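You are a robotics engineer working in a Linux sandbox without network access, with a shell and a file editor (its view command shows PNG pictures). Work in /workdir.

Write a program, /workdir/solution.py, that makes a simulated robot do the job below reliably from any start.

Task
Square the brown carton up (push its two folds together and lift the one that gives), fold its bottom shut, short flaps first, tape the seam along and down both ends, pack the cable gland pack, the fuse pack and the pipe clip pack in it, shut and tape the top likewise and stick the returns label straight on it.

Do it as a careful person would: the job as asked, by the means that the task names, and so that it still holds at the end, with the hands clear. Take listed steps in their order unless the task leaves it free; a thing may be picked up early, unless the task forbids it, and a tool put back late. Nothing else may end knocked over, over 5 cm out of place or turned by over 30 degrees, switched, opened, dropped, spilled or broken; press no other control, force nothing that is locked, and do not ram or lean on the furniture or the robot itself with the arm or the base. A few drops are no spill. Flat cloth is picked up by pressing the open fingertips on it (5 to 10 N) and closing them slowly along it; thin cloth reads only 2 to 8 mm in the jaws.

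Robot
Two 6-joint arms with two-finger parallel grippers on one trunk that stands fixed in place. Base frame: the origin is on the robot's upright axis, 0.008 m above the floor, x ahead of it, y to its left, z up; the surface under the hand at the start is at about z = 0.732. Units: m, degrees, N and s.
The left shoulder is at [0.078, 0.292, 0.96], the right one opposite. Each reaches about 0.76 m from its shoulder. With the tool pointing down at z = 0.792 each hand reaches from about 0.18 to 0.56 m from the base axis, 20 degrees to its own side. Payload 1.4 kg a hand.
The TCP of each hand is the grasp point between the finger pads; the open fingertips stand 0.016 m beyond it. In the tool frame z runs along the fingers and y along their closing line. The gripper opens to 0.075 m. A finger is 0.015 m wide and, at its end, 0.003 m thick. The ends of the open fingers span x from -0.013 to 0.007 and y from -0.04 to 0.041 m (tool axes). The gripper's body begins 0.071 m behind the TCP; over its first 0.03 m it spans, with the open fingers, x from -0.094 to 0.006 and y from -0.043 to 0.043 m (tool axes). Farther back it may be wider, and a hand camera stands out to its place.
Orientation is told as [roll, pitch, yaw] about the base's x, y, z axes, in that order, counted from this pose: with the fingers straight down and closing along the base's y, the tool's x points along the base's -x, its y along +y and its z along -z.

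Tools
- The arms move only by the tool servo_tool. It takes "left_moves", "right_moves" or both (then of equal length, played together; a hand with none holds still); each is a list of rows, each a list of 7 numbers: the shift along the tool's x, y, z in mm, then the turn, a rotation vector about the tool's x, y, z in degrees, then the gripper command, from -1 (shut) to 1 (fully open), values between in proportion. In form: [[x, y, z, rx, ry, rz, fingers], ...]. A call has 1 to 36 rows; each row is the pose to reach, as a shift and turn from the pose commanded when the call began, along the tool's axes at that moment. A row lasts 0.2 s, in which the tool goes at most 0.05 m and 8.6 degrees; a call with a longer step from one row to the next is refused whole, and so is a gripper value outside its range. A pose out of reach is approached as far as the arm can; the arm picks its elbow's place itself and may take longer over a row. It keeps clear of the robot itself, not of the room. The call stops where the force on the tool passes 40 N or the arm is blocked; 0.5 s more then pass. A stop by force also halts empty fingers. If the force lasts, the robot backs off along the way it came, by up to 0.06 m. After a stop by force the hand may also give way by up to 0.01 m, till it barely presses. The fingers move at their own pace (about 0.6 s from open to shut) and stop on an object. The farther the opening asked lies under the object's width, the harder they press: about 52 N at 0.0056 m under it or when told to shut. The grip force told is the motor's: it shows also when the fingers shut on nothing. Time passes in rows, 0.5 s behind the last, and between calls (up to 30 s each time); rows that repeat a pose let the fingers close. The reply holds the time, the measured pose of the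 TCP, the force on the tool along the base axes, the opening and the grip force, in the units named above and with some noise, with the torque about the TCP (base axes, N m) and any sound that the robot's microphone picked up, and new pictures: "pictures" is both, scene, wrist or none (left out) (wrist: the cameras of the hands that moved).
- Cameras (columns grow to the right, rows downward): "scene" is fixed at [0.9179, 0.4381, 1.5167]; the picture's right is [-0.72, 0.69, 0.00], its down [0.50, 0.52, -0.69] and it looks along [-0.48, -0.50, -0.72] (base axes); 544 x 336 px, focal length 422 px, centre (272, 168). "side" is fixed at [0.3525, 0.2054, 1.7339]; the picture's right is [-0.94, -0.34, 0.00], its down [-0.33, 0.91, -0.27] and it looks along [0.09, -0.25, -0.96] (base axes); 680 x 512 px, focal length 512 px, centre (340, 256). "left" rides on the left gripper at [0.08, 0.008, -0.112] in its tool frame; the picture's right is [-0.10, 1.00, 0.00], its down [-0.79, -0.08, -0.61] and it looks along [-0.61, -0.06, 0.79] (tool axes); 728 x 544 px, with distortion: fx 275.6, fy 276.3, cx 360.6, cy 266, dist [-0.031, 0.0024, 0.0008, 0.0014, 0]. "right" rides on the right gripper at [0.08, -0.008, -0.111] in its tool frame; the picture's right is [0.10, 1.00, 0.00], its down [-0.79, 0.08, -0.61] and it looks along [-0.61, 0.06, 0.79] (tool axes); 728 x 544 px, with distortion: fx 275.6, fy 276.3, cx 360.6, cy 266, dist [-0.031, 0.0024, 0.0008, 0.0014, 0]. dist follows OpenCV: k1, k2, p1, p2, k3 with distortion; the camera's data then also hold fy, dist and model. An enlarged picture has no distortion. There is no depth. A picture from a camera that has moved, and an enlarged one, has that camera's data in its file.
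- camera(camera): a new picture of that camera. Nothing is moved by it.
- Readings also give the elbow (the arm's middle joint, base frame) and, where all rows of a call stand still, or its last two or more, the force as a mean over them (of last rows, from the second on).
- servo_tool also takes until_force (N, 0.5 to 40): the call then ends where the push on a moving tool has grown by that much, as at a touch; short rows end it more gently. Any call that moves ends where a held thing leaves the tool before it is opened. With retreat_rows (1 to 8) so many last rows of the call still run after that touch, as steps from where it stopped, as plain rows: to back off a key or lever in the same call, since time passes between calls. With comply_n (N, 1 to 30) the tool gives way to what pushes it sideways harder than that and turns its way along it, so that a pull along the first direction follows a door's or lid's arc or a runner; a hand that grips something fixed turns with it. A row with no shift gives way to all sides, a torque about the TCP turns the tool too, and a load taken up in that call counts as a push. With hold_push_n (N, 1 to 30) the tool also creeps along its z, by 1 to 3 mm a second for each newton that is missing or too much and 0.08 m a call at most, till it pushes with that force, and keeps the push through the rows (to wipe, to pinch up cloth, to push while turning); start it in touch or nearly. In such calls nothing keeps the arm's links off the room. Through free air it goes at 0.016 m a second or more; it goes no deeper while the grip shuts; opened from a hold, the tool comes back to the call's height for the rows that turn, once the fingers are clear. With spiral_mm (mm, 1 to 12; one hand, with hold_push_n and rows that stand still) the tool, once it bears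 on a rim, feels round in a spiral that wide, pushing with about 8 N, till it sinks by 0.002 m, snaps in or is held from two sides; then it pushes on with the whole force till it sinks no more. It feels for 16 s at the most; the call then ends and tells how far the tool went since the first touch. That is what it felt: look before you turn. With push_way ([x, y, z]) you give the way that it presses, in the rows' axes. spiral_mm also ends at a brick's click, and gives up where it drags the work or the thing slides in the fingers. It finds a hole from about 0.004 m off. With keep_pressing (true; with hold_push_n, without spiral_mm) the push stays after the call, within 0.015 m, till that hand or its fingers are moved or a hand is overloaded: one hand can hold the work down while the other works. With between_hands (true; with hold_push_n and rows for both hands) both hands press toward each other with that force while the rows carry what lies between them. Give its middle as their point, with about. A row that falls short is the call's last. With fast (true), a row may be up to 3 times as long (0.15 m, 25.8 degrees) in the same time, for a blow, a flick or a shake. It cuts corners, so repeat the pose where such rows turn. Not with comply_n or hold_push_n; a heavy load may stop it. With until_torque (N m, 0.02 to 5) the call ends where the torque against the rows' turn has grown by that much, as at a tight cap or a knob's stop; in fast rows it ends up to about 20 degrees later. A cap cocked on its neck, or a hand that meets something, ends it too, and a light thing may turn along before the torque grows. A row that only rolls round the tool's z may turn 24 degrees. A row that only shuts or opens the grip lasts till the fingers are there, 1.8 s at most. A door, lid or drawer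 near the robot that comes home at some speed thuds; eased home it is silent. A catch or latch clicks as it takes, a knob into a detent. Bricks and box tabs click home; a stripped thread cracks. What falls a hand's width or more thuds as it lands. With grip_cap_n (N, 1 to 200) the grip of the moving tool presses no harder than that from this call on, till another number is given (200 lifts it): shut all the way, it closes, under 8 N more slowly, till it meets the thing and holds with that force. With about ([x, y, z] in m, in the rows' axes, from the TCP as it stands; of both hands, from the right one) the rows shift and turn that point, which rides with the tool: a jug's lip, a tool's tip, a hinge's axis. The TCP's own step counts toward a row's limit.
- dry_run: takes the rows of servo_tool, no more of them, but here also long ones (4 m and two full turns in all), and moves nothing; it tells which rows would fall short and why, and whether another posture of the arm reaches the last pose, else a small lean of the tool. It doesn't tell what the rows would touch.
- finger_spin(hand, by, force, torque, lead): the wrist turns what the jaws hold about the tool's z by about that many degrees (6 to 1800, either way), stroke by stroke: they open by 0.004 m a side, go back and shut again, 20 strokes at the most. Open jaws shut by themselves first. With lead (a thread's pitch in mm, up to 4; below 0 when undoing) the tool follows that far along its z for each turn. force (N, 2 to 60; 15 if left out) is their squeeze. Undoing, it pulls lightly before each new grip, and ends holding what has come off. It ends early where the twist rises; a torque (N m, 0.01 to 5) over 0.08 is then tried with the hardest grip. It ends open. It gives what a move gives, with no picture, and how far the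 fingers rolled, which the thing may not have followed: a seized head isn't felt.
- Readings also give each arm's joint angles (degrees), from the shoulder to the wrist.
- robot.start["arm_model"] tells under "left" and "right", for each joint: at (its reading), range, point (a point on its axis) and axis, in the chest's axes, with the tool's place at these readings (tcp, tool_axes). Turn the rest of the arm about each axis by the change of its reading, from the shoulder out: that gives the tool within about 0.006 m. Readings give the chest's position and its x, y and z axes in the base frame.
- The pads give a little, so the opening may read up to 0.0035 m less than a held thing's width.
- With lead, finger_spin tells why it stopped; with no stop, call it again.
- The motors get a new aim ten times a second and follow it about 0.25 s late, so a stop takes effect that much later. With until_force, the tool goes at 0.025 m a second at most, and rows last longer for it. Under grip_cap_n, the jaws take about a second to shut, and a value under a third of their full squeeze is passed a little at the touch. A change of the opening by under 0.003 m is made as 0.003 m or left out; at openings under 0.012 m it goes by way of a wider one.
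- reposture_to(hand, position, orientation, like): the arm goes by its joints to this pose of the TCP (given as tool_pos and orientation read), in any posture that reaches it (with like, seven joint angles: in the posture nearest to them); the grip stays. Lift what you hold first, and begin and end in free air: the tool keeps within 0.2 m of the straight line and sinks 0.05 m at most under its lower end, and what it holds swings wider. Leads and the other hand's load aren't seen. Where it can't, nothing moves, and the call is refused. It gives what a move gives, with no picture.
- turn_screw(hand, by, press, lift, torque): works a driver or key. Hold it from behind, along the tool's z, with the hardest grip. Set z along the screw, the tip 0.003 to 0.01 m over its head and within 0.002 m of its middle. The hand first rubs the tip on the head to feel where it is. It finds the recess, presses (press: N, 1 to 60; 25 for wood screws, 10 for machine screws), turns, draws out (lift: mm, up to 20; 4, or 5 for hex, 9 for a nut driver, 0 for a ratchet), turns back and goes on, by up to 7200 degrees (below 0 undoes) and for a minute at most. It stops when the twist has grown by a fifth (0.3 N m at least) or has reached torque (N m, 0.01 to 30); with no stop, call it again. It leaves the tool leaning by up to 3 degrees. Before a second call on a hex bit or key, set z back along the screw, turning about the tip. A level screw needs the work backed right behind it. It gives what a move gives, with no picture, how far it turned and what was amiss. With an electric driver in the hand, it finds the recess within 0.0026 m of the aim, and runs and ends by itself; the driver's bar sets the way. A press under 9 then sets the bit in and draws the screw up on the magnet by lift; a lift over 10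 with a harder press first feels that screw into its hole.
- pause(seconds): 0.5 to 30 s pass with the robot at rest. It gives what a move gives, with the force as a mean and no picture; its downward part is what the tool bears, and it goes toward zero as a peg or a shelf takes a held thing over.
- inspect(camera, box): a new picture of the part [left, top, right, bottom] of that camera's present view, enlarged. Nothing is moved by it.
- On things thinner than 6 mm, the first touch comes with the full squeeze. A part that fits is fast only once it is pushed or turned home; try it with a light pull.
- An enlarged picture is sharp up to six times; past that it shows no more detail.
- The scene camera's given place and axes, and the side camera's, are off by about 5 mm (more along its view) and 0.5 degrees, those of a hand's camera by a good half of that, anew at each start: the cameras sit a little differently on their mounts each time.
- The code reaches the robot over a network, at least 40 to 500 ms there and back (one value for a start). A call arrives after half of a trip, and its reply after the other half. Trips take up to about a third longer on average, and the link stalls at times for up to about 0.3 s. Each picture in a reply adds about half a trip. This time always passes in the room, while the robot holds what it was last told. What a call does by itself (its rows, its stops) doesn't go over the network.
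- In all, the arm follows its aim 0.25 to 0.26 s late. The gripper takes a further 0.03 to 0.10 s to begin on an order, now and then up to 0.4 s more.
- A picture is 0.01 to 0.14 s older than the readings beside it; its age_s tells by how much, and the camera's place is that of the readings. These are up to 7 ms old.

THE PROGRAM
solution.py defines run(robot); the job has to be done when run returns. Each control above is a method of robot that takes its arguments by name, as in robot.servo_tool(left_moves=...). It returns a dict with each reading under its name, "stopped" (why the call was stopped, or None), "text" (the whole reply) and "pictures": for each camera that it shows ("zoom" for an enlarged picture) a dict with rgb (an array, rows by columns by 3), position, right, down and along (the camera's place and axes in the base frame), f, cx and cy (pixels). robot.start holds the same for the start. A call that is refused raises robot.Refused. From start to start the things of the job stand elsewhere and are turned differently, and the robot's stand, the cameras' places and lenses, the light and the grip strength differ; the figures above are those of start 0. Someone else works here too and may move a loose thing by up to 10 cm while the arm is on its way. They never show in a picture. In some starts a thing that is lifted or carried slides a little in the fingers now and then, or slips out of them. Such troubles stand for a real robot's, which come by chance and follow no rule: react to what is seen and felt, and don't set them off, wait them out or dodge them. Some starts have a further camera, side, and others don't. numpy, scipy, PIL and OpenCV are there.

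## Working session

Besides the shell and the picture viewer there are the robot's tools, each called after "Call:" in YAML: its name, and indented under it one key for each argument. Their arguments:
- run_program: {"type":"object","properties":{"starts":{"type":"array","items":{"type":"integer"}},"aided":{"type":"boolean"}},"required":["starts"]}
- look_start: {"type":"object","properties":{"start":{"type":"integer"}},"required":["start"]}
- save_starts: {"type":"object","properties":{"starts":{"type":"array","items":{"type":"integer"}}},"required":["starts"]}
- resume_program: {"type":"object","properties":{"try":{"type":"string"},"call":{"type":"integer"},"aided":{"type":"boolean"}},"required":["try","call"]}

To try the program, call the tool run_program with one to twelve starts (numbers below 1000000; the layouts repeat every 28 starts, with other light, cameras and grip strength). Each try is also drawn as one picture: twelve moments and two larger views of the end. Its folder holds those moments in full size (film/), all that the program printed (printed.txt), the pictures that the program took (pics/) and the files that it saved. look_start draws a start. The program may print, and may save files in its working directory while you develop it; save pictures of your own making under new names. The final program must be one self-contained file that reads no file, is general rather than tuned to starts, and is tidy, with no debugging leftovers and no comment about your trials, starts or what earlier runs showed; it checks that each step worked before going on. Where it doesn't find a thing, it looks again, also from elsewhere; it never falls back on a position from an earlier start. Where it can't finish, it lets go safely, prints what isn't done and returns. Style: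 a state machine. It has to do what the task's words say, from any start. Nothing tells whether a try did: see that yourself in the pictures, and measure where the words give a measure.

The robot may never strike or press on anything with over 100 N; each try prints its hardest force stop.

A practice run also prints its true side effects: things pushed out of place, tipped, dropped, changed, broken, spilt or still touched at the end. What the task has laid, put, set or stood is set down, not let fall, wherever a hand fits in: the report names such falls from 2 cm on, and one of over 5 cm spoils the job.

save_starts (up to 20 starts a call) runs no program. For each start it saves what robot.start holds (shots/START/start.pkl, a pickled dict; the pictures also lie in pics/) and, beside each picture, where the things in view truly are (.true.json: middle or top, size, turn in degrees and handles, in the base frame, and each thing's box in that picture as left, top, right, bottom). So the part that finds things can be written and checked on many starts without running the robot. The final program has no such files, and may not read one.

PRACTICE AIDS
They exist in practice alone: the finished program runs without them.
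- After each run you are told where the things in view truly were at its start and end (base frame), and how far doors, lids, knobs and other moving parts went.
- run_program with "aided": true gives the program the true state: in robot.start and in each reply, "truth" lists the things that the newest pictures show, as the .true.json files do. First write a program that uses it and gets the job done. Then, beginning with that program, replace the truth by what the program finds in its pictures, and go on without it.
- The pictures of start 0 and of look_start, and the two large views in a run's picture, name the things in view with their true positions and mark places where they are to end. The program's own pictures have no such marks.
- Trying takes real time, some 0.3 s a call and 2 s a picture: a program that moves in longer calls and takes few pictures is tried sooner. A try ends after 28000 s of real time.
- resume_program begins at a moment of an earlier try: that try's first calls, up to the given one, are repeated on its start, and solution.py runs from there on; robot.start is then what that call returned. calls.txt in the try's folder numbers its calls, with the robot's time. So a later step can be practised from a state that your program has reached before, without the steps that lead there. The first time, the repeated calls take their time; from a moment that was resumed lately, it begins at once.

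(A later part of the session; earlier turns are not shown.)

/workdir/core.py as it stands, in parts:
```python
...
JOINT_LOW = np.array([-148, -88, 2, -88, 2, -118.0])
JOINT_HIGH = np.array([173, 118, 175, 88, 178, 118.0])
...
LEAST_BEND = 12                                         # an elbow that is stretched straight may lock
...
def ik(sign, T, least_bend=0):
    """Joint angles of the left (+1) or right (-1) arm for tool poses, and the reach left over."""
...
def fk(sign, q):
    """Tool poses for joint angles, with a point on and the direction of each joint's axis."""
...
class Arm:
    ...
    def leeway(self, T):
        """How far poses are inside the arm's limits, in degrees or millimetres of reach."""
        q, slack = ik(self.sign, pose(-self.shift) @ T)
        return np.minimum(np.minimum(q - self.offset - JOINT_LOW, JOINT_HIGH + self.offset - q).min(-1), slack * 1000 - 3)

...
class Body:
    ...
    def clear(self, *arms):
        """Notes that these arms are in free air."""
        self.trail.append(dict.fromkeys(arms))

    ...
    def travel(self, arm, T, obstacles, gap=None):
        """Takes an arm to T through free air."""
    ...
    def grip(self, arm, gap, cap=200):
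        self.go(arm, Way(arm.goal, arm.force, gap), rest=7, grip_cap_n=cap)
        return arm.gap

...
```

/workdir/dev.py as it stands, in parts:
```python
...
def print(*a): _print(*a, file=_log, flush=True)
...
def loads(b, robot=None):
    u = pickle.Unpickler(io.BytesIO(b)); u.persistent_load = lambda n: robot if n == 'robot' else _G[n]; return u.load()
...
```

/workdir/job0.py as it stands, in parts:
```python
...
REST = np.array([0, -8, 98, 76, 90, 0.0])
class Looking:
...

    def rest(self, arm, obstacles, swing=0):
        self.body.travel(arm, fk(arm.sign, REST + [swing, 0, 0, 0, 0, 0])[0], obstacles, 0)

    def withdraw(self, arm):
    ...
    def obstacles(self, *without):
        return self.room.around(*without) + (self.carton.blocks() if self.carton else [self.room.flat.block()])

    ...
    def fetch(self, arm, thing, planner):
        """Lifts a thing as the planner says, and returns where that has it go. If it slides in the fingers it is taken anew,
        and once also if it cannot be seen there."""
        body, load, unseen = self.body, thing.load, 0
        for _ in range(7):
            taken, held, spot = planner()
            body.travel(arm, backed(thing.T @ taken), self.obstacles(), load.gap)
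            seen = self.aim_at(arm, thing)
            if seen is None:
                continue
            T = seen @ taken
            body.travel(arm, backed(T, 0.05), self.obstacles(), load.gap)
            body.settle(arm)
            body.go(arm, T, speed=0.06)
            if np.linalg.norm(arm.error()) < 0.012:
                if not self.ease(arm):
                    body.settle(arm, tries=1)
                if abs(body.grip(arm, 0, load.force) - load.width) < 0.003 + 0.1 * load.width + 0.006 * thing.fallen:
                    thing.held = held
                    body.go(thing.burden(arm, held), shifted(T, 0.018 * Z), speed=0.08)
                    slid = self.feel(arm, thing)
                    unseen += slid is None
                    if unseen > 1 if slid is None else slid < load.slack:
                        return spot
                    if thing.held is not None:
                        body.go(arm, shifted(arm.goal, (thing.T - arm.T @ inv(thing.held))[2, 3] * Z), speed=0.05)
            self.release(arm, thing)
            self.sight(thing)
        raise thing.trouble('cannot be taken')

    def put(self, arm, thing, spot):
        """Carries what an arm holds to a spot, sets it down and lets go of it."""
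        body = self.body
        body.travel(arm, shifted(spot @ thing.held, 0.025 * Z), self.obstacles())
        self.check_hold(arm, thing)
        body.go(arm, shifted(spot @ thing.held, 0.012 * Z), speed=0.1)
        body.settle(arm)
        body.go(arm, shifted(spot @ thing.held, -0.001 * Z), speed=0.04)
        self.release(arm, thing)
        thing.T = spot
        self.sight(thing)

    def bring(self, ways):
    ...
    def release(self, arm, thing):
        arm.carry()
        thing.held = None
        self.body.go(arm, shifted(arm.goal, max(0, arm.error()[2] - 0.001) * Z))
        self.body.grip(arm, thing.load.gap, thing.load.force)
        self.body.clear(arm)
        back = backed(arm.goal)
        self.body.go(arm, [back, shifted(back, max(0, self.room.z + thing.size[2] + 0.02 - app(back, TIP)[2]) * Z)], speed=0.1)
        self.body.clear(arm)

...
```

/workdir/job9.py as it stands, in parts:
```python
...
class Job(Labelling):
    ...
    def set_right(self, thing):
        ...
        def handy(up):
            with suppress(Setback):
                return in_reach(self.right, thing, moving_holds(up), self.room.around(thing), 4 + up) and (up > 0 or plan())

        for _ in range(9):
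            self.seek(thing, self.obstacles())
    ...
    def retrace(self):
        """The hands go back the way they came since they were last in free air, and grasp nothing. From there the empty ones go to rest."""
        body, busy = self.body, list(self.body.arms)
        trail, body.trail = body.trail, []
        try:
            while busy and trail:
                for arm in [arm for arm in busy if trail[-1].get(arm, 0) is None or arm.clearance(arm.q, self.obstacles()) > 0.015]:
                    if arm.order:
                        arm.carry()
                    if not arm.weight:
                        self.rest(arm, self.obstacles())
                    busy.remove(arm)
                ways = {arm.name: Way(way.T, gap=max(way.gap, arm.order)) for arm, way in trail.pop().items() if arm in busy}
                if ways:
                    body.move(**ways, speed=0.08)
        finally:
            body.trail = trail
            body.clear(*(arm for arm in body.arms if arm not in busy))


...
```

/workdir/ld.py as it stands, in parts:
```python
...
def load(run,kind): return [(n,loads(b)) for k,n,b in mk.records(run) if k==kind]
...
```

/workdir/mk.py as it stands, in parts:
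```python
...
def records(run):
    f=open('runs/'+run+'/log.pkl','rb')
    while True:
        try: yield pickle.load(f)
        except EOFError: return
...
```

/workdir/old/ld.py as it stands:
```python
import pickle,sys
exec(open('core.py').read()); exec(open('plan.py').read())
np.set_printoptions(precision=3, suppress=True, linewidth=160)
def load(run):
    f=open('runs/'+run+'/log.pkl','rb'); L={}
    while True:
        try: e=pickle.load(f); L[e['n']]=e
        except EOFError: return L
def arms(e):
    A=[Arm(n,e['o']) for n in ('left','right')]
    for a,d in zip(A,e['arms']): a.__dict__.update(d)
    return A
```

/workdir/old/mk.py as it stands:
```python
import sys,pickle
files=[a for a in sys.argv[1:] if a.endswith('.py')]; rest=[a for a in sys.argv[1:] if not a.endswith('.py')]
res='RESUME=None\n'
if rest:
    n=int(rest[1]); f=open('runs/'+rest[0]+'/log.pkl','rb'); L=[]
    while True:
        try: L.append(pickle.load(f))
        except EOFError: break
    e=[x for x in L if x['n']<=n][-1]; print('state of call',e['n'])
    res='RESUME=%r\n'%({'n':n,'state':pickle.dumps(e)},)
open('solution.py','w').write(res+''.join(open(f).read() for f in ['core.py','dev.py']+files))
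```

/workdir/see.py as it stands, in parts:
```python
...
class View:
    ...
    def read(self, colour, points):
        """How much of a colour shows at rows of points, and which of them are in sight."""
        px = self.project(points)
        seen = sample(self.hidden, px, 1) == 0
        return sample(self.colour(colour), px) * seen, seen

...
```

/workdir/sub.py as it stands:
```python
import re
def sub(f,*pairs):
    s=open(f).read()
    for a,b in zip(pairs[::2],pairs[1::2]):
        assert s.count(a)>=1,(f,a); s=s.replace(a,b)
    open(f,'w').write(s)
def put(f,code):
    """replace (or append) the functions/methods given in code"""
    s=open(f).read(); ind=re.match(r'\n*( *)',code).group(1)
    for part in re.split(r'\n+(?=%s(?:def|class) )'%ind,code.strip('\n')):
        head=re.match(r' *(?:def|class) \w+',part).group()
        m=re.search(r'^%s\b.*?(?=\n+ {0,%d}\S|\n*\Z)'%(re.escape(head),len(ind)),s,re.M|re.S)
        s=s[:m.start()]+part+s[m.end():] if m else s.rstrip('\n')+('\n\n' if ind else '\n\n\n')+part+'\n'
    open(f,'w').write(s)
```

```bash
cd /workdir && sed -n 215,494p core.py
```

```text
    """A waypoint: where the tool is to be, the force it is to exert there and its opening."""

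    def __init__(self, T, force=(0, 0, 0), gap=None):
        self.T, self.force, self.gap = T, np.asarray(force, float), gap


class Arm:
    """One soft arm. Its joints and its foot lie a little off what is told of them, and commands lead
    the wanted pose by what load and friction take away."""

    def __init__(self, name, reply):
        self.name, self.sign = name, 1 if name == 'left' else -1
        self.offset, self.shift = np.zeros(6), np.zeros(3)
        self.read(reply)
        self.order, self.adrift = self.gap, False
        self.carry()
        self.halted()

    def read(self, reply):
        self.told = pose(reply[self.name + '_tool_pos'], rpy(*reply[self.name + '_orientation']))
        self.T = self.truly(self.told)
        self.q = ik(self.sign, self.T)[0]
        self.gap, self.joints = reply[self.name + '_finger_gap'], reply[self.name + '_joint angles']

    def truly(self, told):
        return shifted(fk(self.sign, ik(self.sign, told)[0] + self.offset)[0], self.shift)

    def as_told(self, T):
        return fk(self.sign, ik(self.sign, shifted(T, -self.shift))[0] - self.offset)[0]

    def calibrate(self, offset, shift):
        goal, self.offset, self.shift = self.as_told(self.goal), offset, shift
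        self.T, self.goal = self.truly(self.told), self.truly(goal)
        self.q = ik(self.sign, self.T)[0]

    def leeway(self, T):
        """How far poses are inside the arm's limits, in degrees or millimetres of reach."""
        q, slack = ik(self.sign, pose(-self.shift) @ T)
        return np.minimum(np.minimum(q - self.offset - JOINT_LOW, JOINT_HIGH + self.offset - q).min(-1), slack * 1000 - 3)

    def halted(self):
        self.command, self.goal = self.told, self.T
        self.force, self.lead, self.trim = np.zeros(3), np.zeros(6), np.zeros(6)

    def carry(self, weight=0.0, middle=TIP, contact=TIP, balls=()):
        """Tells the arm what it holds: its weight, middle, working point and shape, in tool axes."""
        self.weight, self.middle, self.contact, self.load = weight, middle, contact, np.reshape(balls, (-1, 4))

    def balls(self, q, gap=None):
        """The balls that enclose the arm and its load at these joint angles."""
        finger = FINGER_BALLS + [0, (self.gap if gap is None else gap) / 2, 0, 0]
        local = np.vstack([finger, finger * [1, -1, 1, 1], HAND_BALLS, self.load])
        T, joints, axes = fk(self.sign, q)
        hand = np.swapaxes(T[..., :3, :3] @ local[:, :3].T, -1, -2) + T[..., None, :3, 3]
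        elbow, cuff, wrist = joints[..., 2, :], joints[..., 3, :], joints[..., 4, :]
        crook = elbow + 0.24 * cross(cuff - elbow, axes[..., 2, :])
        links = [wrist + d * self.sign * axes[..., 4, :] for d in (0.035, 0.065)]
        links += [cuff + t * (crook - cuff) for t in np.linspace(0, 1, 6)] + [elbow]
        middles = np.concatenate([hand, np.stack(links, -2)], -2)
        radii = np.concatenate([local[:, 3], [0.046, 0.046, 0.046, 0.048, 0.052, 0.06, 0.068, 0.068, 0.06]])
        return np.concatenate([middles, np.broadcast_to(radii[:, None], middles.shape[:-1] + (1,))], -1)

    def clearance(self, q, obstacles, gap=None):
        balls = self.balls(q, gap)
        return np.min([(o.distance(balls[..., :3]) - balls[..., 3]).min(-1) for o in obstacles], 0)

    def route(self, T, obstacles, other, gap, margin=0.025):
        """Poses that lead the arm to T past the obstacles and the other arm when joined in joint space, or None.
        The robot itself judges its arms as they are commanded."""
        obstacles, judged = obstacles + [Balls(other.balls(other.q))], TRUNK + [Balls(other.balls(ik(other.sign, other.command)[0]))]

        def clearance(q):
            return np.minimum(self.clearance(q, obstacles, gap), self.clearance(q - self.offset, judged, gap))

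        ends = np.array([ik(self.sign, self.goal)[0], ik(self.sign, T)[0]])
        room = np.minimum(clearance(ends) - 0.003, margin)

        def free(a, b):
            q = np.linspace(a, b, int(np.abs(b - a).max() / 2.5) + 2)
            need = np.minimum((room + 0.0006 * np.abs(q[:, None] - ends).max(-1)).min(1), margin)
            return (clearance(q) >= need).all()

        if free(*ends):
            return [T]
        rng = np.random.default_rng(0)
        trees, weight = ([[ends[0]]], [[ends[1]]]), np.array([1, 1, 0.8, 0.5, 0.4, 0.2])
        for i in range(1500):
            spread = (8 + i / 15) / np.sqrt(weight)
            q = np.clip(rng.normal(ends[0] + rng.random() * (ends[1] - ends[0]), spread), JOINT_LOW + 8, JOINT_HIGH - 8)
            if q[2] < 25 or np.abs(ik(self.sign, fk(self.sign, q)[0])[0] - q).max() > 1 or not free(q, q):
                continue
            joined = []
            for tree in trees:
                near = sorted(tree, key=lambda path: np.linalg.norm((path[-1] - q) * weight))[:3]
                path = next((path for path in near if free(path[-1], q)), None)
                if path is not None:
                    tree.append(path + [q])
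                    joined.append(path)
            if len(joined) == 2:
                path, at, poses = joined[0] + [q] + joined[1][::-1], 0, []
                while at < len(path) - 1:
                    at = next(k for k in range(len(path) - 1, at, -1) if k == at + 1 or free(path[at], path[k]))
                    poses.append(fk(self.sign, path[at])[0])
                return poses
        return None

    def levers(self, q, point):
        """Motion of a point of the tool per radian of each joint."""
        T, points, axes = fk(self.sign, q)
        return cross(axes, (T[..., :3, :] @ [*point, 1])[..., None, :] - points)

    def pressing(self, poses, force):
        """Where the tool is commanded to when its fingertips exert a force in these poses."""
        q = ik(self.sign, poses)[0]
        return fk(self.sign, q + np.degrees(self.levers(q, TIP) @ force / STIFFNESS))[0]

    def step(self, T, force):
        """Moves the goal on to T and returns the command that brings the tool there."""
        q = ik(self.sign, T)[0]
        change = q - ik(self.sign, self.goal)[0]
        self.lead = np.clip(self.lead + change / 0.4, -1, 1)
        self.trim = self.trim * np.exp(-np.abs(change).max() / 25)
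        self.goal, self.force = T, force
        torque = self.levers(q, self.contact) @ force + self.levers(q, self.middle) @ (self.weight * Z)
        return self.limited(self.as_told(fk(self.sign, q + np.degrees(torque / STIFFNESS) + self.lead * DEAD_BAND + self.trim)[0]))

    def limited(self, command):
        return fk(self.sign, np.clip(ik(self.sign, command, LEAST_BEND)[0], JOINT_LOW - 1, JOINT_HIGH + 1))[0]

    def error(self):
        """Where the contact point is, less where it is meant to be."""
        return app(self.T, self.contact) - app(self.goal, self.contact)

    def correct(self, blocked=()):
        """Works the remaining error into the next command, except along blocked directions."""
        goal = shifted(self.goal, sum((d * (d @ self.error()) for d in blocked), np.zeros(3)))
        miss = ik(self.sign, goal)[0] - self.q
        off = np.abs(miss) > 0.12
        self.trim = np.clip(self.trim + 0.8 * miss * off, -MOST_TRIM, MOST_TRIM)
        self.lead = np.where(off & (miss * self.lead < 0), 0.5 * np.sign(miss), self.lead)

    def resistance(self, direction):
        """The force that the contact point meets along a direction, reckoned from how far it lags."""
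        levers = self.levers(self.q, self.contact)
        give = levers.T / STIFFNESS @ levers @ direction
        return self.force @ direction - give @ self.error() / (give @ give)

    def push(self):
        """The force that the contact point exerts, reckoned from how far the joints are bent."""
        torque = STIFFNESS * np.radians(ik(self.sign, self.command)[0] - ik(self.sign, self.told)[0])
        torque -= self.levers(self.q, self.middle) @ (self.weight * Z)
        trust = 1 / (STIFFNESS * (DEAD_BAND + 0.1))
        return np.linalg.lstsq(self.levers(self.q, self.contact) * trust[:, None], torque * trust, rcond=None)[0]


class Body:
    """Both arms."""

    def __init__(self, robot):
        self.robot, self.heard, self.trail = robot, '', []
        self.left, self.right = self.arms = Arm('left', robot.start), Arm('right', robot.start)

    def take(self, reply):
        for arm in self.arms:
            arm.read(reply)
        self.heard += ' '.join(re.findall('heard: (.*)', reply['text']))
        return reply

    def move(self, left=None, right=None, speed=0.2, rest=0, by_joints=False, **options):
        """Leads the arms through waypoints together."""
        ways = {}
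        for arm, way in ((self.left, left), (self.right, right)):
            if way is not None:
                ways[arm] = [w if isinstance(w, Way) else Way(w) for w in (way if isinstance(way, list) else [way])]
        rows = []
        for i in range(max(map(len, ways.values()))):
            legs = {arm: (Way(arm.goal, arm.force, arm.order), way[min(i, len(way) - 1)]) for arm, way in ways.items()}
            count = max(self.rows_for(arm, a.T, b.T, speed, by_joints) for arm, (a, b) in legs.items())
            self.trail.append({arm: None if by_joints else Way(arm.goal, gap=arm.order) for arm in ways})
            for t in np.arange(1, count + 1) / count:
                rows.append({})
                for arm, (a, b) in legs.items():
                    if by_joints:
                        T = fk(arm.sign, (1 - t) * ik(arm.sign, a.T)[0] + t * ik(arm.sign, b.T)[0])[0]
                    else:
                        T = blend(a.T, b.T, t)
                    arm.order = a.gap if b.gap is None else b.gap if by_joints else (1 - t) * a.gap + t * b.gap
                    rows[-1][arm] = arm.step(T, (1 - t) * a.force + t * b.force), arm.order
        self.play(rows + rows[-1:] * rest, options)

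    @staticmethod
    def rows_for(arm, A, B, speed, by_joints):
        length, angle = apart(A, B)
        if by_joints:
            angle = max(angle, np.abs(ik(arm.sign, A)[0] - ik(arm.sign, B)[0]).max())
        return max(1, int(np.ceil(max(length / (0.2 * speed), angle / min(8.3, 3 + 25 * speed)))))

    def play(self, rows, options):
        """Sends rows of commands. A stop makes both arms slack, so one that only holds still is told its command
        again. Something that slides out of a hand which carries nothing is no reason to stop."""
        moving, through, self.heard, patience = list(rows[0]), True, '', len(rows) + 2
        while rows:
            batch, last = [], {arm: arm.command for arm in rows[0]}
            for row in rows:
                parts = max(self.rows_for(arm, last[arm], T, 0.24, False) for arm, (T, _) in row.items())
                batch += [{arm: (blend(last[arm], T, (k + 1) / parts), gap) for arm, (T, gap) in row.items()}
                          for k in range(parts)]
                last = {arm: T for arm, (T, _) in row.items()}
            moves = {}
            for arm in last:
                steps = [(inv(arm.command) @ row[arm][0], row[arm][1]) for row in batch[:36]]
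                moves[arm.name + '_moves'] = [
                    [*(1000 * D[:3, 3]).tolist(), *rotvec(D[:3, :3]).tolist(), min(1.0, float(2 * gap / OPEN - 1))]
                    for D, gap in steps]
                arm.command = batch[:36][-1][arm][0]
            resting = {arm: arm.told for arm in self.arms if arm not in last}
            reply = self.take(self.robot.servo_tool(**moves, **options))
            stop, rows = reply['stopped'], batch[36:]
            if stop:
                still = {arm: (arm.command, arm.order) for arm in self.arms if arm not in moving and through and patience}
                for arm in self.arms:
                    arm.command, arm.adrift = resting.get(arm, arm.told), True
                through &= 'left the tool' in stop and not any(arm.weight and arm.name + ' hand' in stop for arm in self.arms)
                rows, patience = [still] * bool(still), patience - 1
                if through and patience > 0:
                    rows = [{**still, **row} for row in batch[int(re.search(r'\d+|$', stop).group() or 36):] or batch[-1:]]
            elif 'out of reach' in reply['text']:
                for arm in last:
                    arm.halted()
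                    self.anchor(arm)
                raise Setback('an arm has fallen short')
        if not through:
            for arm in moving:
                arm.halted()
            raise Setback('an arm has been stopped')

    def clear(self, *arms):
        """Notes that these arms are in free air."""
        self.trail.append(dict.fromkeys(arms))

    def go(self, arm, way, **options):
        self.move(**{arm.name: way}, **options)

    def other(self, arm):
        return self.right if arm is self.left else self.left

    def travel(self, arm, T, obstacles, gap=None):
        """Takes an arm to T through free air."""
        poses = arm.route(T, obstacles, self.other(arm), max(arm.gap, gap or 0))
        if poses is None:
            raise Setback('no free way for the %s arm' % arm.name)
        if arm.adrift:
            self.anchor(arm)
        self.go(arm, [Way(P, gap=gap) for P in poses], by_joints=True)

    def settle(self, *arms, within=0.002, blocked=(), tries=3):
        """Corrects the arms until their contact points are where they are meant to be. Returns whether they are."""
        for left in range(tries, -1, -1):
            off = [arm for arm in arms if
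                   np.linalg.norm(arm.error() - sum((d * (d @ arm.error()) for d in blocked), np.zeros(3))) > within]
            if not off or not left:
                return not off
            for arm in off:
                arm.correct(blocked)
            self.move(**{arm.name: Way(arm.goal, arm.force) for arm in off})

    def grip(self, arm, gap, cap=200):
        self.go(arm, Way(arm.goal, arm.force, gap), rest=7, grip_cap_n=cap)
        return arm.gap

    def wait(self, seconds):
        self.take(self.robot.pause(seconds=seconds))

    def anchor(self, arm):
        """Rows count from an arm's last command. When a call has ended early that is in doubt, so it is given one outright."""
        T, arm.adrift = arm.limited(arm.told), True
        angles = Rotation.from_matrix(T[:3, :3] @ DOWN).as_euler('xyz', degrees=True)
        with suppress(self.robot.Refused):
            self.take(self.robot.reposture_to(hand=arm.name, position=T[:3, 3].tolist(), orientation=angles.tolist(), like=list(arm.joints)))
            arm.command, arm.adrift = T, False
```

```bash
cd /workdir && cat > t.py <<'E'
exec(open('ld.py').read())
for k,n,b in mk.records('190_start518'):
    if k=='move' and 886<=n<=894:
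        a=loads(b)['arms'][1]
        print(n,'cmd',ik(-1,a.command)[0].round(1),round(float(ik(-1,a.command)[1]),4),'told',ik(-1,a.told)[0].round(1),'goal',ik(-1,a.goal)[0].round(1),round(float(a.leeway(a.goal)),1),a.joints)
print(JOINT_LOW,JOINT_HIGH,LEAST_BEND,a.offset)
E
python3 t.py; grep -n "def plan_return" -A16 step*.py | cut -c1-190; cat plan.py | sed -n 1,150p; grep -h "SHORT" runs/18[0-9]_*/log.txt runs/190_*/log.txt | cut -c1-150
```

```text
886 cmd [-44.3  68.1  42.3  33.2  55.3 -42.5] 0.0159 told [-44.6  69.4  43.7  35.8  57.7 -43.2] goal [-44.1  70.6  41.7  40.3  59.6 -44.4] 15.0 [-44.6, 69.5, 0.0, 43.6, 35.8, 57.7, -43.2]
888 cmd [-44.3  69.1  44.2  31.3  55.3 -42.6] 0.0181 told [-44.5  70.   44.8  34.1  57.8 -43.1] goal [-44.1  71.6  42.7  38.3  59.6 -44.4] 16.2 [-44.6, 70.1, 0.0, 44.6, 34.3, 57.8, -43.2]
889 cmd [-44.3  69.5  44.2  32.9  55.3 -42.6] 0.018 told [-44.6  70.6  44.3  35.3  57.6 -43.1] goal [-44.1  71.6  42.7  38.3  59.6 -44.4] 16.2 [-44.5, 70.7, 0.0, 44.3, 35.3, 57.6, -43.0]
890 cmd [-44.3  70.7  44.8  30.1  55.3 -42.6] 0.0189 told [-44.5  71.2  44.9  32.6  57.5 -42.9] goal [-44.1  72.7  43.4  36.5  59.6 -44.4] 17.0 [-44.5, 71.2, 0.0, 44.8, 32.7, 57.5, -43.0]
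891 cmd [-44.3  70.7  45.   35.4  58.2 -42.7] 0.0191 told [-44.4  71.3  44.6  32.9  58.  -43. ] goal [-44.1  72.   43.   37.6  59.6 -44.4] 16.5 [-44.5, 71.2, 0.0, 44.9, 32.7, 57.9, -43.1]
894 cmd [-44.5  71.3  44.7  32.6  57.9 -43.7] 0.0187 told [-44.6  71.2  44.9  32.5  58.  -43.6] goal [-44.2  72.4  42.7  36.   59.7 -45. ] 16.2 [-44.6, 71.3, 0.0, 44.9, 32.5, 57.9, -43.7]
[-148.  -88.    2.  -88.    2. -118.] [173. 118. 175.  88. 178. 118.] 12 [-0.301 -0.146  0.338  2.59   1.516 -1.956]
step3.py:84:def plan_return(arm, gun, home, around):
step3.py-85-    steps = places((-0.028, -0.014, 0, 0.014), (-0.014, 0, 0.014), (-18, -9, 0, 9), 0)
step3.py-86-    spots = home @ pose(gun.middle) @ steps @ pose(-gun.middle)
step3.py-87-    cost = [np.dot(apart(T, pose()), [60, 0.08]) for T in steps] + np.exp((0.04 - spacing(spots, GUN.balls[:, :3], around[1:])) / 0.01)
step3.py-88-    return plan_carry(arm, gun, moving_holds(), spots, around, cost)
step3.py-89-
step3.py-90-
step3.py-91-def plan_roll(arm, room, work):
step3.py-92-    """A plan to turn the gun from its hub onto its roll and roller, with room to be pushed over from there."""
step3.py-93-    spots, cost, around = gun_spots(room, work, 0.04, range(-180, 180, 20))
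step3.py-94-    cost += np.exp(((spots @ WORKING_HOLD)[:, 0, 3] - 0.5) / 0.05) + 3 * ramp(np.abs(wrap(heading(spots[:, :, 0].T) + 20)), 60, 120)
step3.py-95-    on_edge = shifted(turned(pose(), rot(Z, -51) @ (0.059 * Y), rot(Z, -51) @ X, -92), 0.004 * Z)
step3.py-96-    best = np.argsort(cost)[:900]
step3.py-97-    return plan_carry(arm, room.gun, moving_holds(-1), spots[best] @ on_edge, around, cost[best])


# ---------------------------------------------------------------- choosing how to hold the tool

ATTITUDES = np.array([rot(Z, az) @ rot(Y, -lean) @ rot(Z, spin - az) @ DOWN for lean in range(0, 91, 10)
                      for az in np.linspace(0, 360, max(1, round(36 * sin(lean))), endpoint=False)
                      for spin in range(0, 360, 15)])


def at(points, R, contact=TIP):
    """Tool poses, one for each attitude and point, that bring the contact to the points."""
    points = np.reshape(points, (-1, 3))
    T = np.zeros(R.shape[:-2] + (len(points), 4, 4))
    T[..., :3, :3] = R[..., None, :, :]
    T[..., :3, 3] = points - (R @ contact)[..., None, :]
    T[..., 3, 3] = 1
    return T


class Options:
    """Sequences of poses by which an arm could do a step, rated by how well they keep from the arm's
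    limits and from the obstacles, which are given for each pose. The fingers' ends may touch things."""

    def __init__(self, arm, poses, obstacles, gaps=0.0, cost=0.0, most=400, touch=True):
        poses = np.asarray(poses)
        free = arm.leeway(poses).min(1)
        cost = cost + 3 * np.exp(-free.clip(0) / 7)
        order = np.array([k for k in np.argsort(cost) if free[k] > 3], int)
        if len(order) > most:
            order = order[(np.linspace(0, 1, most) ** 2 * (len(order) - most)).astype(int) + np.arange(most)]
        if not len(order):
            raise Cramped('the %s arm cannot reach' % arm.name)
        q = ik(arm.sign, poses[order])[0]
        balls = np.stack([arm.balls(q[:, k], g) for k, g in enumerate(np.broadcast_to(gaps, q.shape[1]))], 1)
        rest = np.delete(balls, [0, 1, 10, 11], -2) if touch else balls
        wanted = np.linalg.norm(rest[0, 0, :, :3] - app(poses[order[0], 0], TIP), axis=-1)
        wanted = np.clip(0.3 * wanted, 0.005 if touch else 0.02, 0.03)
        room = np.min([(o.distance(rest[:, k, :, :3]) - rest[:, k, :, 3]) / wanted
                       for k, some in enumerate(obstacles) for o in some + TRUNK], (0, 2))
        fits = room > -0.1
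        if not fits.any():
            raise Cramped('the %s arm has no room' % arm.name)
        self.poses, self.balls = poses[order][fits], balls[fits]
        self.cost = (cost[order] + 3 * np.exp(-3 * room))[fits]
        self.rating = np.full(len(poses), np.inf)
        self.rating[order[fits]] = self.cost

    def beside(self, balls):
        """The costs with the other arm's balls, given for each pose, in the way."""
        room = np.min([(Balls(theirs).distance(mine[..., :3]) - mine[..., 3]).min(1)
                       for mine, theirs in zip(np.swapaxes(self.balls, 0, 1), cycle(balls))], 0)
        return self.cost + 4 * np.exp(-room / 0.015), room

    def best(self, balls=None):
        cost, room = (self.cost, np.ones(len(self.cost))) if balls is None else self.beside(balls)
        k = cost.argmin()
        if room[k] < 0.004:
            raise Cramped('the arms would be in each other\'s way')
        return Plan(self.poses[k], self.balls[k], cost[k])


Plan = namedtuple('Plan', 'poses balls cost')


def together(a, b):
    """The best plans for two arms that go through their poses side by side."""
    found = []
    for i in {0, a.beside(b.balls[b.cost.argmin()])[0].argmin()}:
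        for _ in range(2):
            j = b.beside(a.balls[i])[0].argmin()
            cost = a.beside(b.balls[j])[0]
            i = cost.argmin()
        found.append((cost[i] + b.cost[j], j))
    j = min(found)[1]
    return a.best(b.balls[j]), Plan(b.poses[j], b.balls[j], b.cost[j])


def leaning(toward, within):
    """The attitudes whose fingers point within an angle of a direction, and a cost for how far they are off it."""
    along = ATTITUDES[:, :, 2] @ unit(toward)
    return ATTITUDES[along > cos(within)], 1 - along[along > cos(within)]


def gripping(toward, within, firmly=False):
    """Those of them in which the fingertips grip a face in that direction. Their edge on the camera's side is slippery,
    and the bevels on their backs do not grip firmly."""
    R, off = leaning(toward, within)
    x, y, z = (toward @ R).T
    on_bevel = np.abs(heading((z, np.abs(y))) - 49) < 7
    grips = (x < 0.55 * z) & (x > -0.8 * z) & ~(on_bevel & firmly)
    return R[grips], off[grips]


# ---------------------------------------------------------------- the carton

LENGTH, WIDTH, FLAP, BOARD, SLOT = 0.22, 0.15, 0.075, 0.004, 0.006
FLAT, OPENED, SHUT = 2, (0, 0, 0, 0), (90, 90, 90, 90)      # angles: of the corners at first, and of the flaps


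def cuboid(size, middle=(0, 0, 0)):
    return np.array([(x, y, z) for x in (-0.5, 0.5) for y in (-0.5, 0.5) for z in (-0.5, 0.5)]) * size + middle


def flap_frame(B, side, angle=0.0, corner=90.0):
    """The frame of an upper flap: origin on its hinge, z toward its edge, x out of its outer face. B is the
    carton's frame, with x along the seam toward the right. Sides count from there: 0 and 2 are the short ones."""
    if side % 2:
        hinge = pose((0.075 * cos(corner), 0.075 * sin(corner), 0.0505), rot(Z, 90))
    else:
        hinge = pose((0.11, 0, 0.047), rot(Z, corner - 90))
    return B @ np.diag([-1, -1, 1, 1] if side > 1 else [1] * 4) @ hinge @ pose((BOARD / 2, 0, 0), rot(Y, -angle))


def carton_pieces(B, upper=OPENED, lower=OPENED, corner=90.0):
    """The corners of the walls and flaps."""
    pieces = []
    for side in range(4):
        span, height = (LENGTH, 0.101) if side % 2 else (WIDTH, 0.094)
        pieces.append(app(flap_frame(B, side, 0, corner), cuboid((BOARD, span, height), (0, 0, -height / 2))))
        flap = cuboid((BOARD, span - SLOT, FLAP), (0, 0, FLAP / 2))
        pieces.append(app(flap_frame(B, side, upper[side], corner), flap))
        pieces.append(app(flap_frame(B @ np.diag([1, 1, -1, 1]), side, lower[side], corner), flap))
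    return pieces


def carton_blocks(B, angles=OPENED):
    """Walls and upper flaps of the standing carton. A flap whose angle is None is left out."""
    blocks = []
    for side, angle in enumerate(angles):
        span = LENGTH if side % 2 else WIDTH
        blocks.append(Block(flap_frame(B, side), (BOARD, span, 0.175), (0, 0, -0.0875)))
        if angle is not None:
            blocks.append(Block(flap_frame(B, side, angle), (BOARD, span, FLAP), (0, 0, FLAP / 2)))
    return blocks


def rim(length, width, z=0.0):
    """Points all round a rectangle."""
    t = np.linspace(-0.5, 0.5, 9)
    return np.array([p for a in t for b in (-0.5, 0.5) for p in ((a * length, b * width, z), (b * length, a * width, z))])


def spacing(poses, points, obstacles):
    """How far the points of a thing keep from the obstacles at each of its poses."""
    placed = np.swapaxes(poses[..., :3, :3] @ points.T, -1, -2) + poses[..., None, :3, 3]
    return np.min([o.distance(placed).min(-1) for o in obstacles], 0)


def places(xs, ys, yaws, z):
    return np.array([pose((x, y, z), R) for R in [rot(Z, yaw) for yaw in yaws] for x in xs for y in ys])
!SHORT 11 left  row 17 (row 17: the arm would meet the robot's body; short by 0.012 m and 9.0 degrees)
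!SHORT 140 right row 3 (row 3: joint 4 at its end (1 is at the shoulder); short by 0.006 m and 0.0 degrees)
!SHORT 167 right row 3 (row 3: joint 4 at its end (1 is at the shoulder); short by 0.004 m and 0.0 degrees)
!SHORT 122 right row 2 (row 2: the arm would meet the robot's body; short by 0.015 m and 3.0 degrees)
!SHORT 404 left  row 5 (row 5: the arm would meet the robot's body; short by 0.008 m and 0.0 degrees)
!SHORT 423 left  row 5 (row 5: the arm would meet the robot's body; short by 0.011 m and 0.0 degrees)
!SHORT 892 right  1 (row 1: the arm can't take that pose from this posture; short by 0.0 m and 3.0 degrees)
```

```bash
cd /workdir && sed -n 28,125p job3.py; W=150 S='s/ # .* t[0-9]+//' ./lg 190_518 620 672 " settle " | head -70
```

```text
    def cover(self):
        """The left hand shuts both long flaps and stays on them."""
        body, arm, gun, B = self.body, self.left, self.room.gun, self.locate((1, 3))
        R = plan_cover(arm, B, self.room.around(), gun_balls(self.right, gun, B, [(SEAM[2], ON_TOP, -35)])[:1]).poses[0, :3, :3]
        body.travel(arm, shifted(covering(B, R, 45).T, 0.05 * Z), self.obstacles(), OPEN)
        if self.moved():
            return self.cover
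        body.go(arm, covering(B, R, 40), speed=0.08)
        body.settle(arm, tries=1)
        force = 0
        for angle in (52, 60, 68, 76, 84, 90):
            body.go(arm, covering(B, R, angle, force + 2.5), speed=0.06, rest=1)
            force = min(20, arm.resistance(-Z))
        body.go(arm, covering(B, R, 90, 24), speed=0.06, rest=1)
        if not -0.035 < arm.error()[2] < 0.004:
            raise Setback('the long flaps do not shut')
        self.carton.upper = SHUT
        self.glimpse()
        return self.start_tape

    def roll(self, stations, pitch, force=0.0, toward=None):
        """Leads the roller through stations (x, z) of the carton's frame, pressing toward a direction of that frame.
        If the left hand is on the carton it pushes against that. Returns whether tape was heard to come off the roll."""
        B, (left, right), heard = self.carton.B, self.body.arms, ''
        normals = [] if toward is None else [B[:3, :3] @ toward]
        push = force * sum(normals, 0 * Z)
        brace = Way(left.goal, [*(-0.7 * push[:2]), left.force[2]]) if left.force.any() else None
        for x, z in stations:
            right.correct(normals)
            self.body.move(brace, Way(gun_at(B, x, z, pitch) @ self.room.gun.held, push), speed=0.03)
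            heard += self.body.heard
            if right.gap < 0.01:
                self.check_hold(right, self.room.gun)
            if np.linalg.norm(right.error()) > 0.025:
                raise Setback('the roller is off the seam')
        self.torn |= 'snap' in heard
        return 'rip' in heard

    def stick(self, stations, pitch, toward):
        """Rolls the tape on. Where none comes off the roll, the gun is swung a little to either side and pressed harder."""
        gun, missed, ahead = self.room.gun, 0, unit(np.subtract(stations[1], stations[0]))

        def swing(station, angle):
            eased = self.roll([station], pitch, 0, toward)
            gun.held = gun.held @ pose(R=rot(Y, angle))
            gun.burden(self.right, gun.held)
            return self.roll([station], pitch, 0, toward) or eased

        for station in stations:
            for angle, lead, force in RUBS:
                if angle and swing(station, angle) or self.roll([station + lead * ahead], pitch, force, toward):
                    missed = 0
                    break
            else:
                missed += 1
            if missed > 1:
                raise Setback('the tape does not stick')

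    def start_tape(self):
        """Tapes up the right end and as far along the seam as the left hand leaves room. The roller tells if the carton gives way."""
        self.body.travel(self.right, gun_at(self.carton.B, 0.16, LEG[0], -35) @ self.room.gun.held, self.obstacles())
        self.check_hold(self.right, self.room.gun)
        foot, self.torn = LEG[0] - 0.003, False
        self.roll([(0.14, foot), (0.134, foot)], -35)
        self.stick([(ON_WALL, z) for z in (foot, *LEG[1:])], -35, -X)
        self.roll([(ON_WALL, 0.043)], -35, 3, -X)
        self.carton.B = self.carton.B @ pose(min(0, self.right.error() @ self.carton.B[:3, 0] + 0.004) * X)
        self.roll([(ON_WALL, 0.05)], -35, 1.5, -X)
        self.roll([(0.128, 0.06), (0.127, 0.069), (0.118, 0.072), (0.102, 0.069)], -35)
        self.stick([(x, ON_TOP) for x in SEAM[:3]], -35, -Z)
        self.withdraw(self.left)
        return self.finish_tape

    def finish_tape(self):
        """Tapes the rest of the seam and down the left end, and draws the gun away until the tape parts."""
        body, (left, right), gun, B = self.body, self.body.arms, self.room.gun, self.locate()
        self.stick([(x, ON_TOP) for x in SEAM[3:]], -18, -Z)
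        self.roll([(-0.103, ON_TOP)], -18, 3, -Z)
        self.roll([(-0.108, ON_TOP)], -18, 1.5, -Z)
        self.roll([(-0.114, 0.07)], -12)
        self.roll([(-0.126, 0.069)], -4)
        self.roll([(-0.133, 0.06), (-0.133, 0.042)], 5)
        steady, force = plan_steady(body.arms, gun, B, self.room.around(), 0.008 * self.setbacks['finish_tape'])
        body.travel(left, backed(steady, 0.03), self.obstacles(), 0)
        body.go(left, [steady, Way(steady, -force / 2 * Z), Way(steady, -force * Z)], speed=0.04)
        begun = self.roll([(-ON_WALL, LEG[2])], 5, 2, X)
        self.stick([(-ON_WALL, z) for z in LEG[1 if begun else 2::-1]], 5, X)
        self.roll([(-ON_WALL, LEG[0]), (-0.135, LEG[0])], 5)
        self.withdraw(left)
        self.roll([(-0.15, LEG[0])], 5)
        body.go(right, plan_cut(right, gun, B, self.obstacles(), left).poses[-1], speed=0.04)
        if 'snap' not in body.heard:
            raise Setback('the tape has not parted')
        if self.torn and self.setbacks['finish_tape'] < 2:
            raise Setback('the tape has torn on the way')
        self.done.add('tape the ' + self.carton.upper_end())
        return self.park_gun

  620 travel r 568,-196,800 e -0,3,-2 F -0,-0,1 g 22 
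~ 621 hold ('1,0,0', '0,0,0', '589,-214,951') ('592,-206,943', 90)
  622 roll l 394,-40,839 e -8,11,-13 F 1,-0,-24 g 44 | r 552,-187,798 e -1,-2,-1 F -0,-0,1 g 22 
  623 roll l 394,-40,839 e -8,11,-13 F 1,-0,-24 g 44 | r 551,-182,800 e 2,-1,1 F 0,0,-0 g 22 
!SOUND 624 ['rip, snap, rip']
  624 roll l 395,-41,840 e -7,10,-12 F 3,-2,-24 g 44 | r 541,-174,804 e -2,1,3 F -2,3,-2 g 22 rip
  625 roll l 396,-41,840 e -7,10,-12 F 3,-2,-24 g 44 | r 540,-175,817 e -2,0,-4 F -4,2,1 g 22 rip
  626 roll l 396,-41,840 e -7,10,-12 F 3,-2,-24 g 44 | r 541,-175,837 e -1,0,-3 F -5,2,3 g 22 rip
  627 roll l 394,-40,839 e -9,10,-13 F 2,-2,-24 g 44 | r 542,-176,838 e 0,0,-1 F -4,1,4 g 22 
  628 roll l 393,-40,838 e -9,10,-14 F 1,-1,-24 g 44 | r 543,-176,848 e 1,-1,2 F -3,-0,3 g 22 
  629 roll l 393,-40,839 e -9,10,-14 F 1,-0,-24 g 44 | r 544,-177,855 e -1,0,-1 F -1,-1,2 g 22 
  630 roll l 393,-40,839 e -9,11,-14 F 0,-0,-24 g 44 | r 541,-176,865 e -3,1,0 F -1,-1,1 g 22 
  631 roll l 393,-40,839 e -9,10,-14 F 1,-0,-24 g 44 | r 539,-173,870 e 3,-2,2 F 0,0,-0 g 22 
  632 roll l 393,-40,839 e -9,10,-14 F 1,-0,-24 g 44 | r 525,-160,866 e 0,1,1 F 0,0,-0 g 22 
  633 roll l 394,-40,839 e -9,10,-14 F 1,-0,-24 g 44 | r 524,-161,860 e -1,-1,0 F 1,1,-7 g 22 rip
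  634 roll l 393,-40,839 e -9,10,-14 F 0,-0,-24 g 44 | r 516,-153,861 e 6,-5,1 F 0,1,-4 g 22 
  635 roll l 393,-40,839 e -9,10,-14 F 1,-0,-24 g 44 | r 511,-149,861 e 2,-2,1 F -0,1,-5 g 22 rip
  636 roll l 393,-40,839 e -9,10,-14 F 1,-0,-24 g 44 | r 496,-136,861 e 0,0,1 F -1,0,-3 g 22 rip
  637 withdraw l 377,-26,900 e -0,2,-2 F -1,1,1 g 44 
  638 travel l 307,299,1022 e -0,-1,-0 F -1,0,3 g 0 
= 638 finish_tape 1320s wall 88 btf=90 fbf=90 ftf=90 ltf=90 rbf=90 rtf=90 @454,-90,794 y-41 t90
~ 641 carton 0.7120921305182342 3 tape 0.28 449,-92,796 y-40.7 c92 90,90,90,90
  642 roll r 485,-124,860 e 0,-2,0 F -1,-0,-3 g 22 rip
  643 roll r 471,-111,860 e 1,-1,0 F -2,-0,-2 g 22 rip
  644 roll r 458,-99,860 e 1,-1,0 F -2,-0,-2 g 22 rip
  645 roll r 442,-89,860 e -0,-3,0 F -2,-0,-3 g 22 rip
  646 roll r 429,-73,860 e 1,0,0 F -2,-0,-3 g 22 rip
  647 roll r 415,-64,860 e 1,-3,0 F -3,-1,-2 g 22 rip
  648 roll r 399,-49,861 e -1,0,0 F -3,-1,-2 g 22 rip
  649 roll r 384,-37,861 e -1,-0,1 F -1,-0,-3 g 22 rip
  650 roll r 376,-26,860 e 4,-2,0 F -3,-1,-2 g 22 rip
  651 roll r 372,-22,862 e 0,3,2 F -2,-0,-1 g 22 
  652 roll r 363,-15,860 e -5,6,-1 F -2,-1,1 g 22 
  653 roll r 362,-21,864 e -1,-4,-2 F -0,-0,1 g 22 
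  654 roll r 355,-9,865 e 1,1,0 F -2,-0,2 g 22 
  655 roll r 349,-4,856 e 0,1,0 F -2,-0,2 g 22 
  656 roll r 350,-7,839 e 1,-2,1 F -1,-0,1 g 22 
  657 travel l 451,-38,875 e 2,-3,0 F 0,-0,1 g 0 
  658 finish_tape l 448,-46,844 e 1,4,-4 F -0,-1,-17 g 0 
  659 roll l 447,-45,844 e 0,4,-4 F -1,-0,-17 g 0 | r 356,-15,837 e 1,-5,0 F 2,-1,-1 g 22 
  660 roll l 446,-45,844 e -0,4,-4 F -2,1,-17 g 0 | r 356,-17,836 e 2,-7,0 F 5,-2,-2 g 22 rip
  661 roll l 446,-45,844 e -0,4,-4 F -2,1,-17 g 0 | r 359,-14,818 e 5,-4,1 F 4,-2,-1 g 22 rip
  662 roll l 446,-45,844 e -0,4,-4 F -2,1,-17 g 0 | r 358,-14,800 e 4,-4,-0 F 4,-3,-1 g 22 rip
  663 roll l 447,-46,844 e 1,3,-4 F 0,-1,-17 g 0 | r 353,-3,802 e -1,7,-1 F -1,-1,-0 g 22 
  664 roll l 447,-46,844 e 1,3,-4 F 0,-1,-17 g 0 | r 348,-5,801 e 0,-2,-1 F -1,-1,0 g 22 
  665 withdraw l 449,-20,898 e -3,-0,-3 F 0,1,1 g 0 
  666 travel l 308,299,1023 e 0,-1,1 F 0,1,-2 g 0 
  667 roll r 336,6,803 e 1,0,1 F -1,-0,0 g 22 
!SOUND 668 ['snap']
  668 finish_tape r 251,78,803 e -1,0,1 F 1,0,-2 g 22 
!SETBACK 668 the tape has torn on the way ['finish_tape:2570']
finish_tape: the tape has torn on the way
  669 come_away l 308,299,1023 e 0,-1,1 F 0,1,-2 g 0 | r 251,78,803 e -1,0,0 F 1,0,-2 g 22 
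  670 travel l 308,299,1023 e 0,-1,1 F 0,1,-2 g 0 
  672 travel r 552,-415,798 e -0,3,1 F -1,-1,1 g 22 
```

```bash
cd /workdir && grep -n "^LEG\|^SEAM\|^ON_\|^RUBS" step3.py; for f in runs/1[6-9][0-9]_*/log.txt; do awk -v f=$f '/^!SOUND.*snap/{s=$0; getline; if($2=="roll"){ sub(/ # .*/,""); n=split($0,a,"| r "); print substr(f,6,12), s, substr($0,index($0," r "),42)}}' $f; done | tail -24
```

```text
5:ON_WALL, ON_TOP = 0.1255, 0.064                             # the roller's axis in the carton's frame
6:LEG, SEAM = (0.006, 0.023, 0.041), np.linspace(0.104, -0.101, 12)     # where it presses the tape on
7:RUBS = ((0, 0.002, 4.5), (0, 0.003, 5.5), (3, 0.002, 5.5), (-6, 0.002, 5.5), (9, 0, 7), (-12, 0, 7), (6, 0.005, 8))
176_start458 !SOUND 680 ['rip, snap, rip']  r 401,-13,802 e 1,-2,1 F 5,-2,-1 g 22
179_start466 !SOUND 636 ['rip, snap, rip']  r 349,-4,801 e 1,1,0 F 6,-3,-2 g 22
190_start518 !SOUND 624 ['rip, snap, rip']  r 541,-174,804 e -2,1,3 F -2,3,-2 g 22
190_start518 !SOUND 720 ['rip, snap, rip']  r 542,-174,800 e -1,2,-1 F -3,3,-1 g 22
190_start518 !SOUND 854 ['rip, snap, rip']  r 356,-12,799 e 2,-2,-1 F 5,-2,-2 g 22
```

```bash
cd /workdir && cat ver.py | cut -c1-240; cat ver2.py | cut -c1-200
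```

```text
"""ver.py RUN [starts]: from a run's own pictures, rectified: bottom seam | left end | top | right end"""
import sys,json; A=sys.argv[1:]; sys.argv=sys.argv[:1]
import mk,glob
exec(compile(mk.source(),'solution.py','exec'))
from multiprocessing import Pool
def V(f):
    d=json.load(open(f[:-4]+'.json')); d['rgb']=cv2.imread(f)[...,::-1]; return d
def one(run):
    F=sorted(glob.glob(run+'/pics/*.png'),key=lambda f:int(f.split('/')[-1].split('_')[0]))
    def cam(f,d): 
        n=f.split('_')[-1][:-4]
        return n if n!='zoom' else 'scene' if np.linalg.norm(np.subtract(d['position'],scene))<.01 else 'side'
    tones={}
    for f in F:
        n=f.split('_')[-1][:-4]
        if n=='scene': scene=V(f)['position']
        if n!='zoom' and n not in tones: tones[n]=View(V(f)).balance()
    def view(f):
        d=V(f); v=View(d,*tones[cam(f,d)]); v.cam=cam(f,d); v.raw=v.hidden.copy()
        if v.cam in('left','right'): cv2.fillConvexPoly(v.hidden,np.int32([(385,235),(440,380),(520,400),(520,544),(250,544),(250,400),(330,380)]),1)
        return v
    last=[view(f) for f in F[-60:]]; fixed=[v for v in last if v.cam in('scene','side')][-2:]
    P0=carton_pieces(pose(R=rot(Z,-42)),SHUT,SHUT,90)
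    x=search(fixed,P0,'brown',np.array([.45,-.09,.79]),.12,.015,range(-14,15,7))[1]
    def shape(x): return carton_pieces(pose((x[0],x[1],x[3]),rot(Z,x[2])),SHUT,SHUT,90)
    x,sh=fit(fixed,shape,'brown',[x[0],x[1],x[2]-42,.79],[.02,.02,10,.01],(.024,.012,.006,.004)); B=pose((x[0],x[1],x[3]),rot(Z,x[2]))
    def snap(v,pieces):
        T=v.T; w,s=fit([v],lambda w:[app(T@nudge(w)@inv(T),p) for p in pieces],'brown',np.zeros(6),[.015]*3+[5]*3,(.04,.02,.008,.004)); v.T=T@inv(nudge(w)); v.share=s
    def q(v,Fr,P): d=v.T[:3,3]-Fr[:3,3]; return (unit(d)@Fr[:3,2])*v.read('light',P)[1].mean()**3*min(v.f[0],900)/np.linalg.norm(d)*np.maximum(v.read('brown',P)[0],v.read('white',P)[0]).mean()**3
    def cut(v,P): 
        im=sample(v.rgb,v.project(P)); im=im*min(3,170/max(1,np.median(im[...,0]))); return im.clip(0,255).astype('u1')[...,::-1]
    ims=[]
    for Fr,w in ((pose((-.114,0,0),rot(Y,-90)),.06),(pose((0,0,.0545)),.12),(pose((.114,0,0),rot(Y,90)),.06)):
        Fr=B@Fr; P=app(Fr,grid((-w,-.08),(w,.08),.00125,0))
        c=sorted(last,key=lambda v:-q(v,Fr,P))[:5] if w<.1 else last[-4:]
        for v in c:
            if not hasattr(v,'share'): snap(v,shape(x))
        ims.append(cut(max(c,key=lambda v:q(v,Fr,P)*v.share),P))
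    best=(-1,None)
    for f in F[int(.3*len(F)):int(.7*len(F))]:
        if 'zoom' not in f: continue
        v=view(f)
        def sh2(y): return carton_pieces(pose((y[0],y[1],x[3]+.073),rot(Z,y[2])),SHUT,OPENED,90)
        y,s=fit([v],sh2,'brown',x[:3],[.02,.02,10],(.03,.015,.006,.004))
        Fr=pose((y[0],y[1],x[3]+.073+.0545),rot(Z,y[2])); P=app(Fr,grid((-.12,-.08),(.12,.08),.00125,0))
        o=v.read('orange',P)[0][:,12:-12]; c=np.abs(o[54:74].mean(0)-o[[*range(15,35),*range(95,115)]].mean(0))
        sc=s*v.read('brown',P)[0][10:-10,12:-12].mean()**6*(.02+min(.1,np.percentile(c,15)))
        if sc>best[0]: best=(sc,cut(v,P))
    im=np.hstack([best[1],best[1][:,:6]*0]+ims+[best[1][:,:12]*0]).copy(); cv2.putText(im,run.split('start')[1],(2,14),0,.5,(0,255,0),1); return im
if __name__=='__main__':
    runs=[r for r in sorted(glob.glob('runs/%s_start*'%A[0])) if len(A)<2 or r.split('start')[1] in A[1:]]
    with Pool(4) as p: R=p.map(one,runs)
    R+=[R[0]*0]*(len(R)%2); cv2.imwrite('v/m.png',np.vstack([np.hstack(R[i:i+2]) for i in range(0,len(R),2)]))
import sys,glob,cv2,numpy as np
runs=sorted(glob.glob('runs/%s_start*'%sys.argv[1])); rows=[]
for r in runs:
    F=sorted(glob.glob(r+'/film/*.png')); ims=[]
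    for f in (F[7],F[11]):
        im=cv2.imread(f); h,w=im.shape[:2]; c=cv2.resize(im[int(.15*h):int(.7*h),int(.33*w):int(.75*w)],(300,240)); cv2.putText(c,r[-3:]+' '+f.split('_')[-1][:-4],(2,14),0,.5,(0,255,0),1); ims.append(
    rows.append(np.hstack(ims))
rows+=[rows[0]*0]*(len(rows)%2)
cv2.imwrite('v/m2.png',np.vstack([np.hstack(rows[i:i+2]) for i in range(0,len(rows),2)]))
```

```bash
cd /workdir && python3 - <<'E'
from sub import *
sub('job0.py',"""        self.release(arm, thing)
        thing.T = spot
""","""        thing.T = spot
        self.release(arm, thing)
""","""        self.body.grip(arm, thing.load.gap, thing.load.force)
        self.body.clear(arm)
""","""        with suppress(Setback):
            self.body.grip(arm, thing.load.gap, thing.load.force)
        self.body.clear(arm)
""","""    def rest(self, arm, obstacles, swing=0):
        self.body.travel(arm, fk(arm.sign, REST + [swing, 0, 0, 0, 0, 0])[0], obstacles, 0)
""","""    def rest(self, arm, obstacles, swing=0, gap=0):
        self.body.travel(arm, fk(arm.sign, REST + [swing, 0, 0, 0, 0, 0])[0], obstacles, gap)
""")
sub('job9.py',"""                    if not arm.weight:
                        self.rest(arm, self.obstacles())
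""","""                    if not arm.weight:
                        self.rest(arm, self.obstacles(), gap=arm.order)
                        self.rest(arm, self.obstacles())
""")
E
python3 mk.py 190_start518 return_gun#0
```

```text
resume 190_start518 874
```

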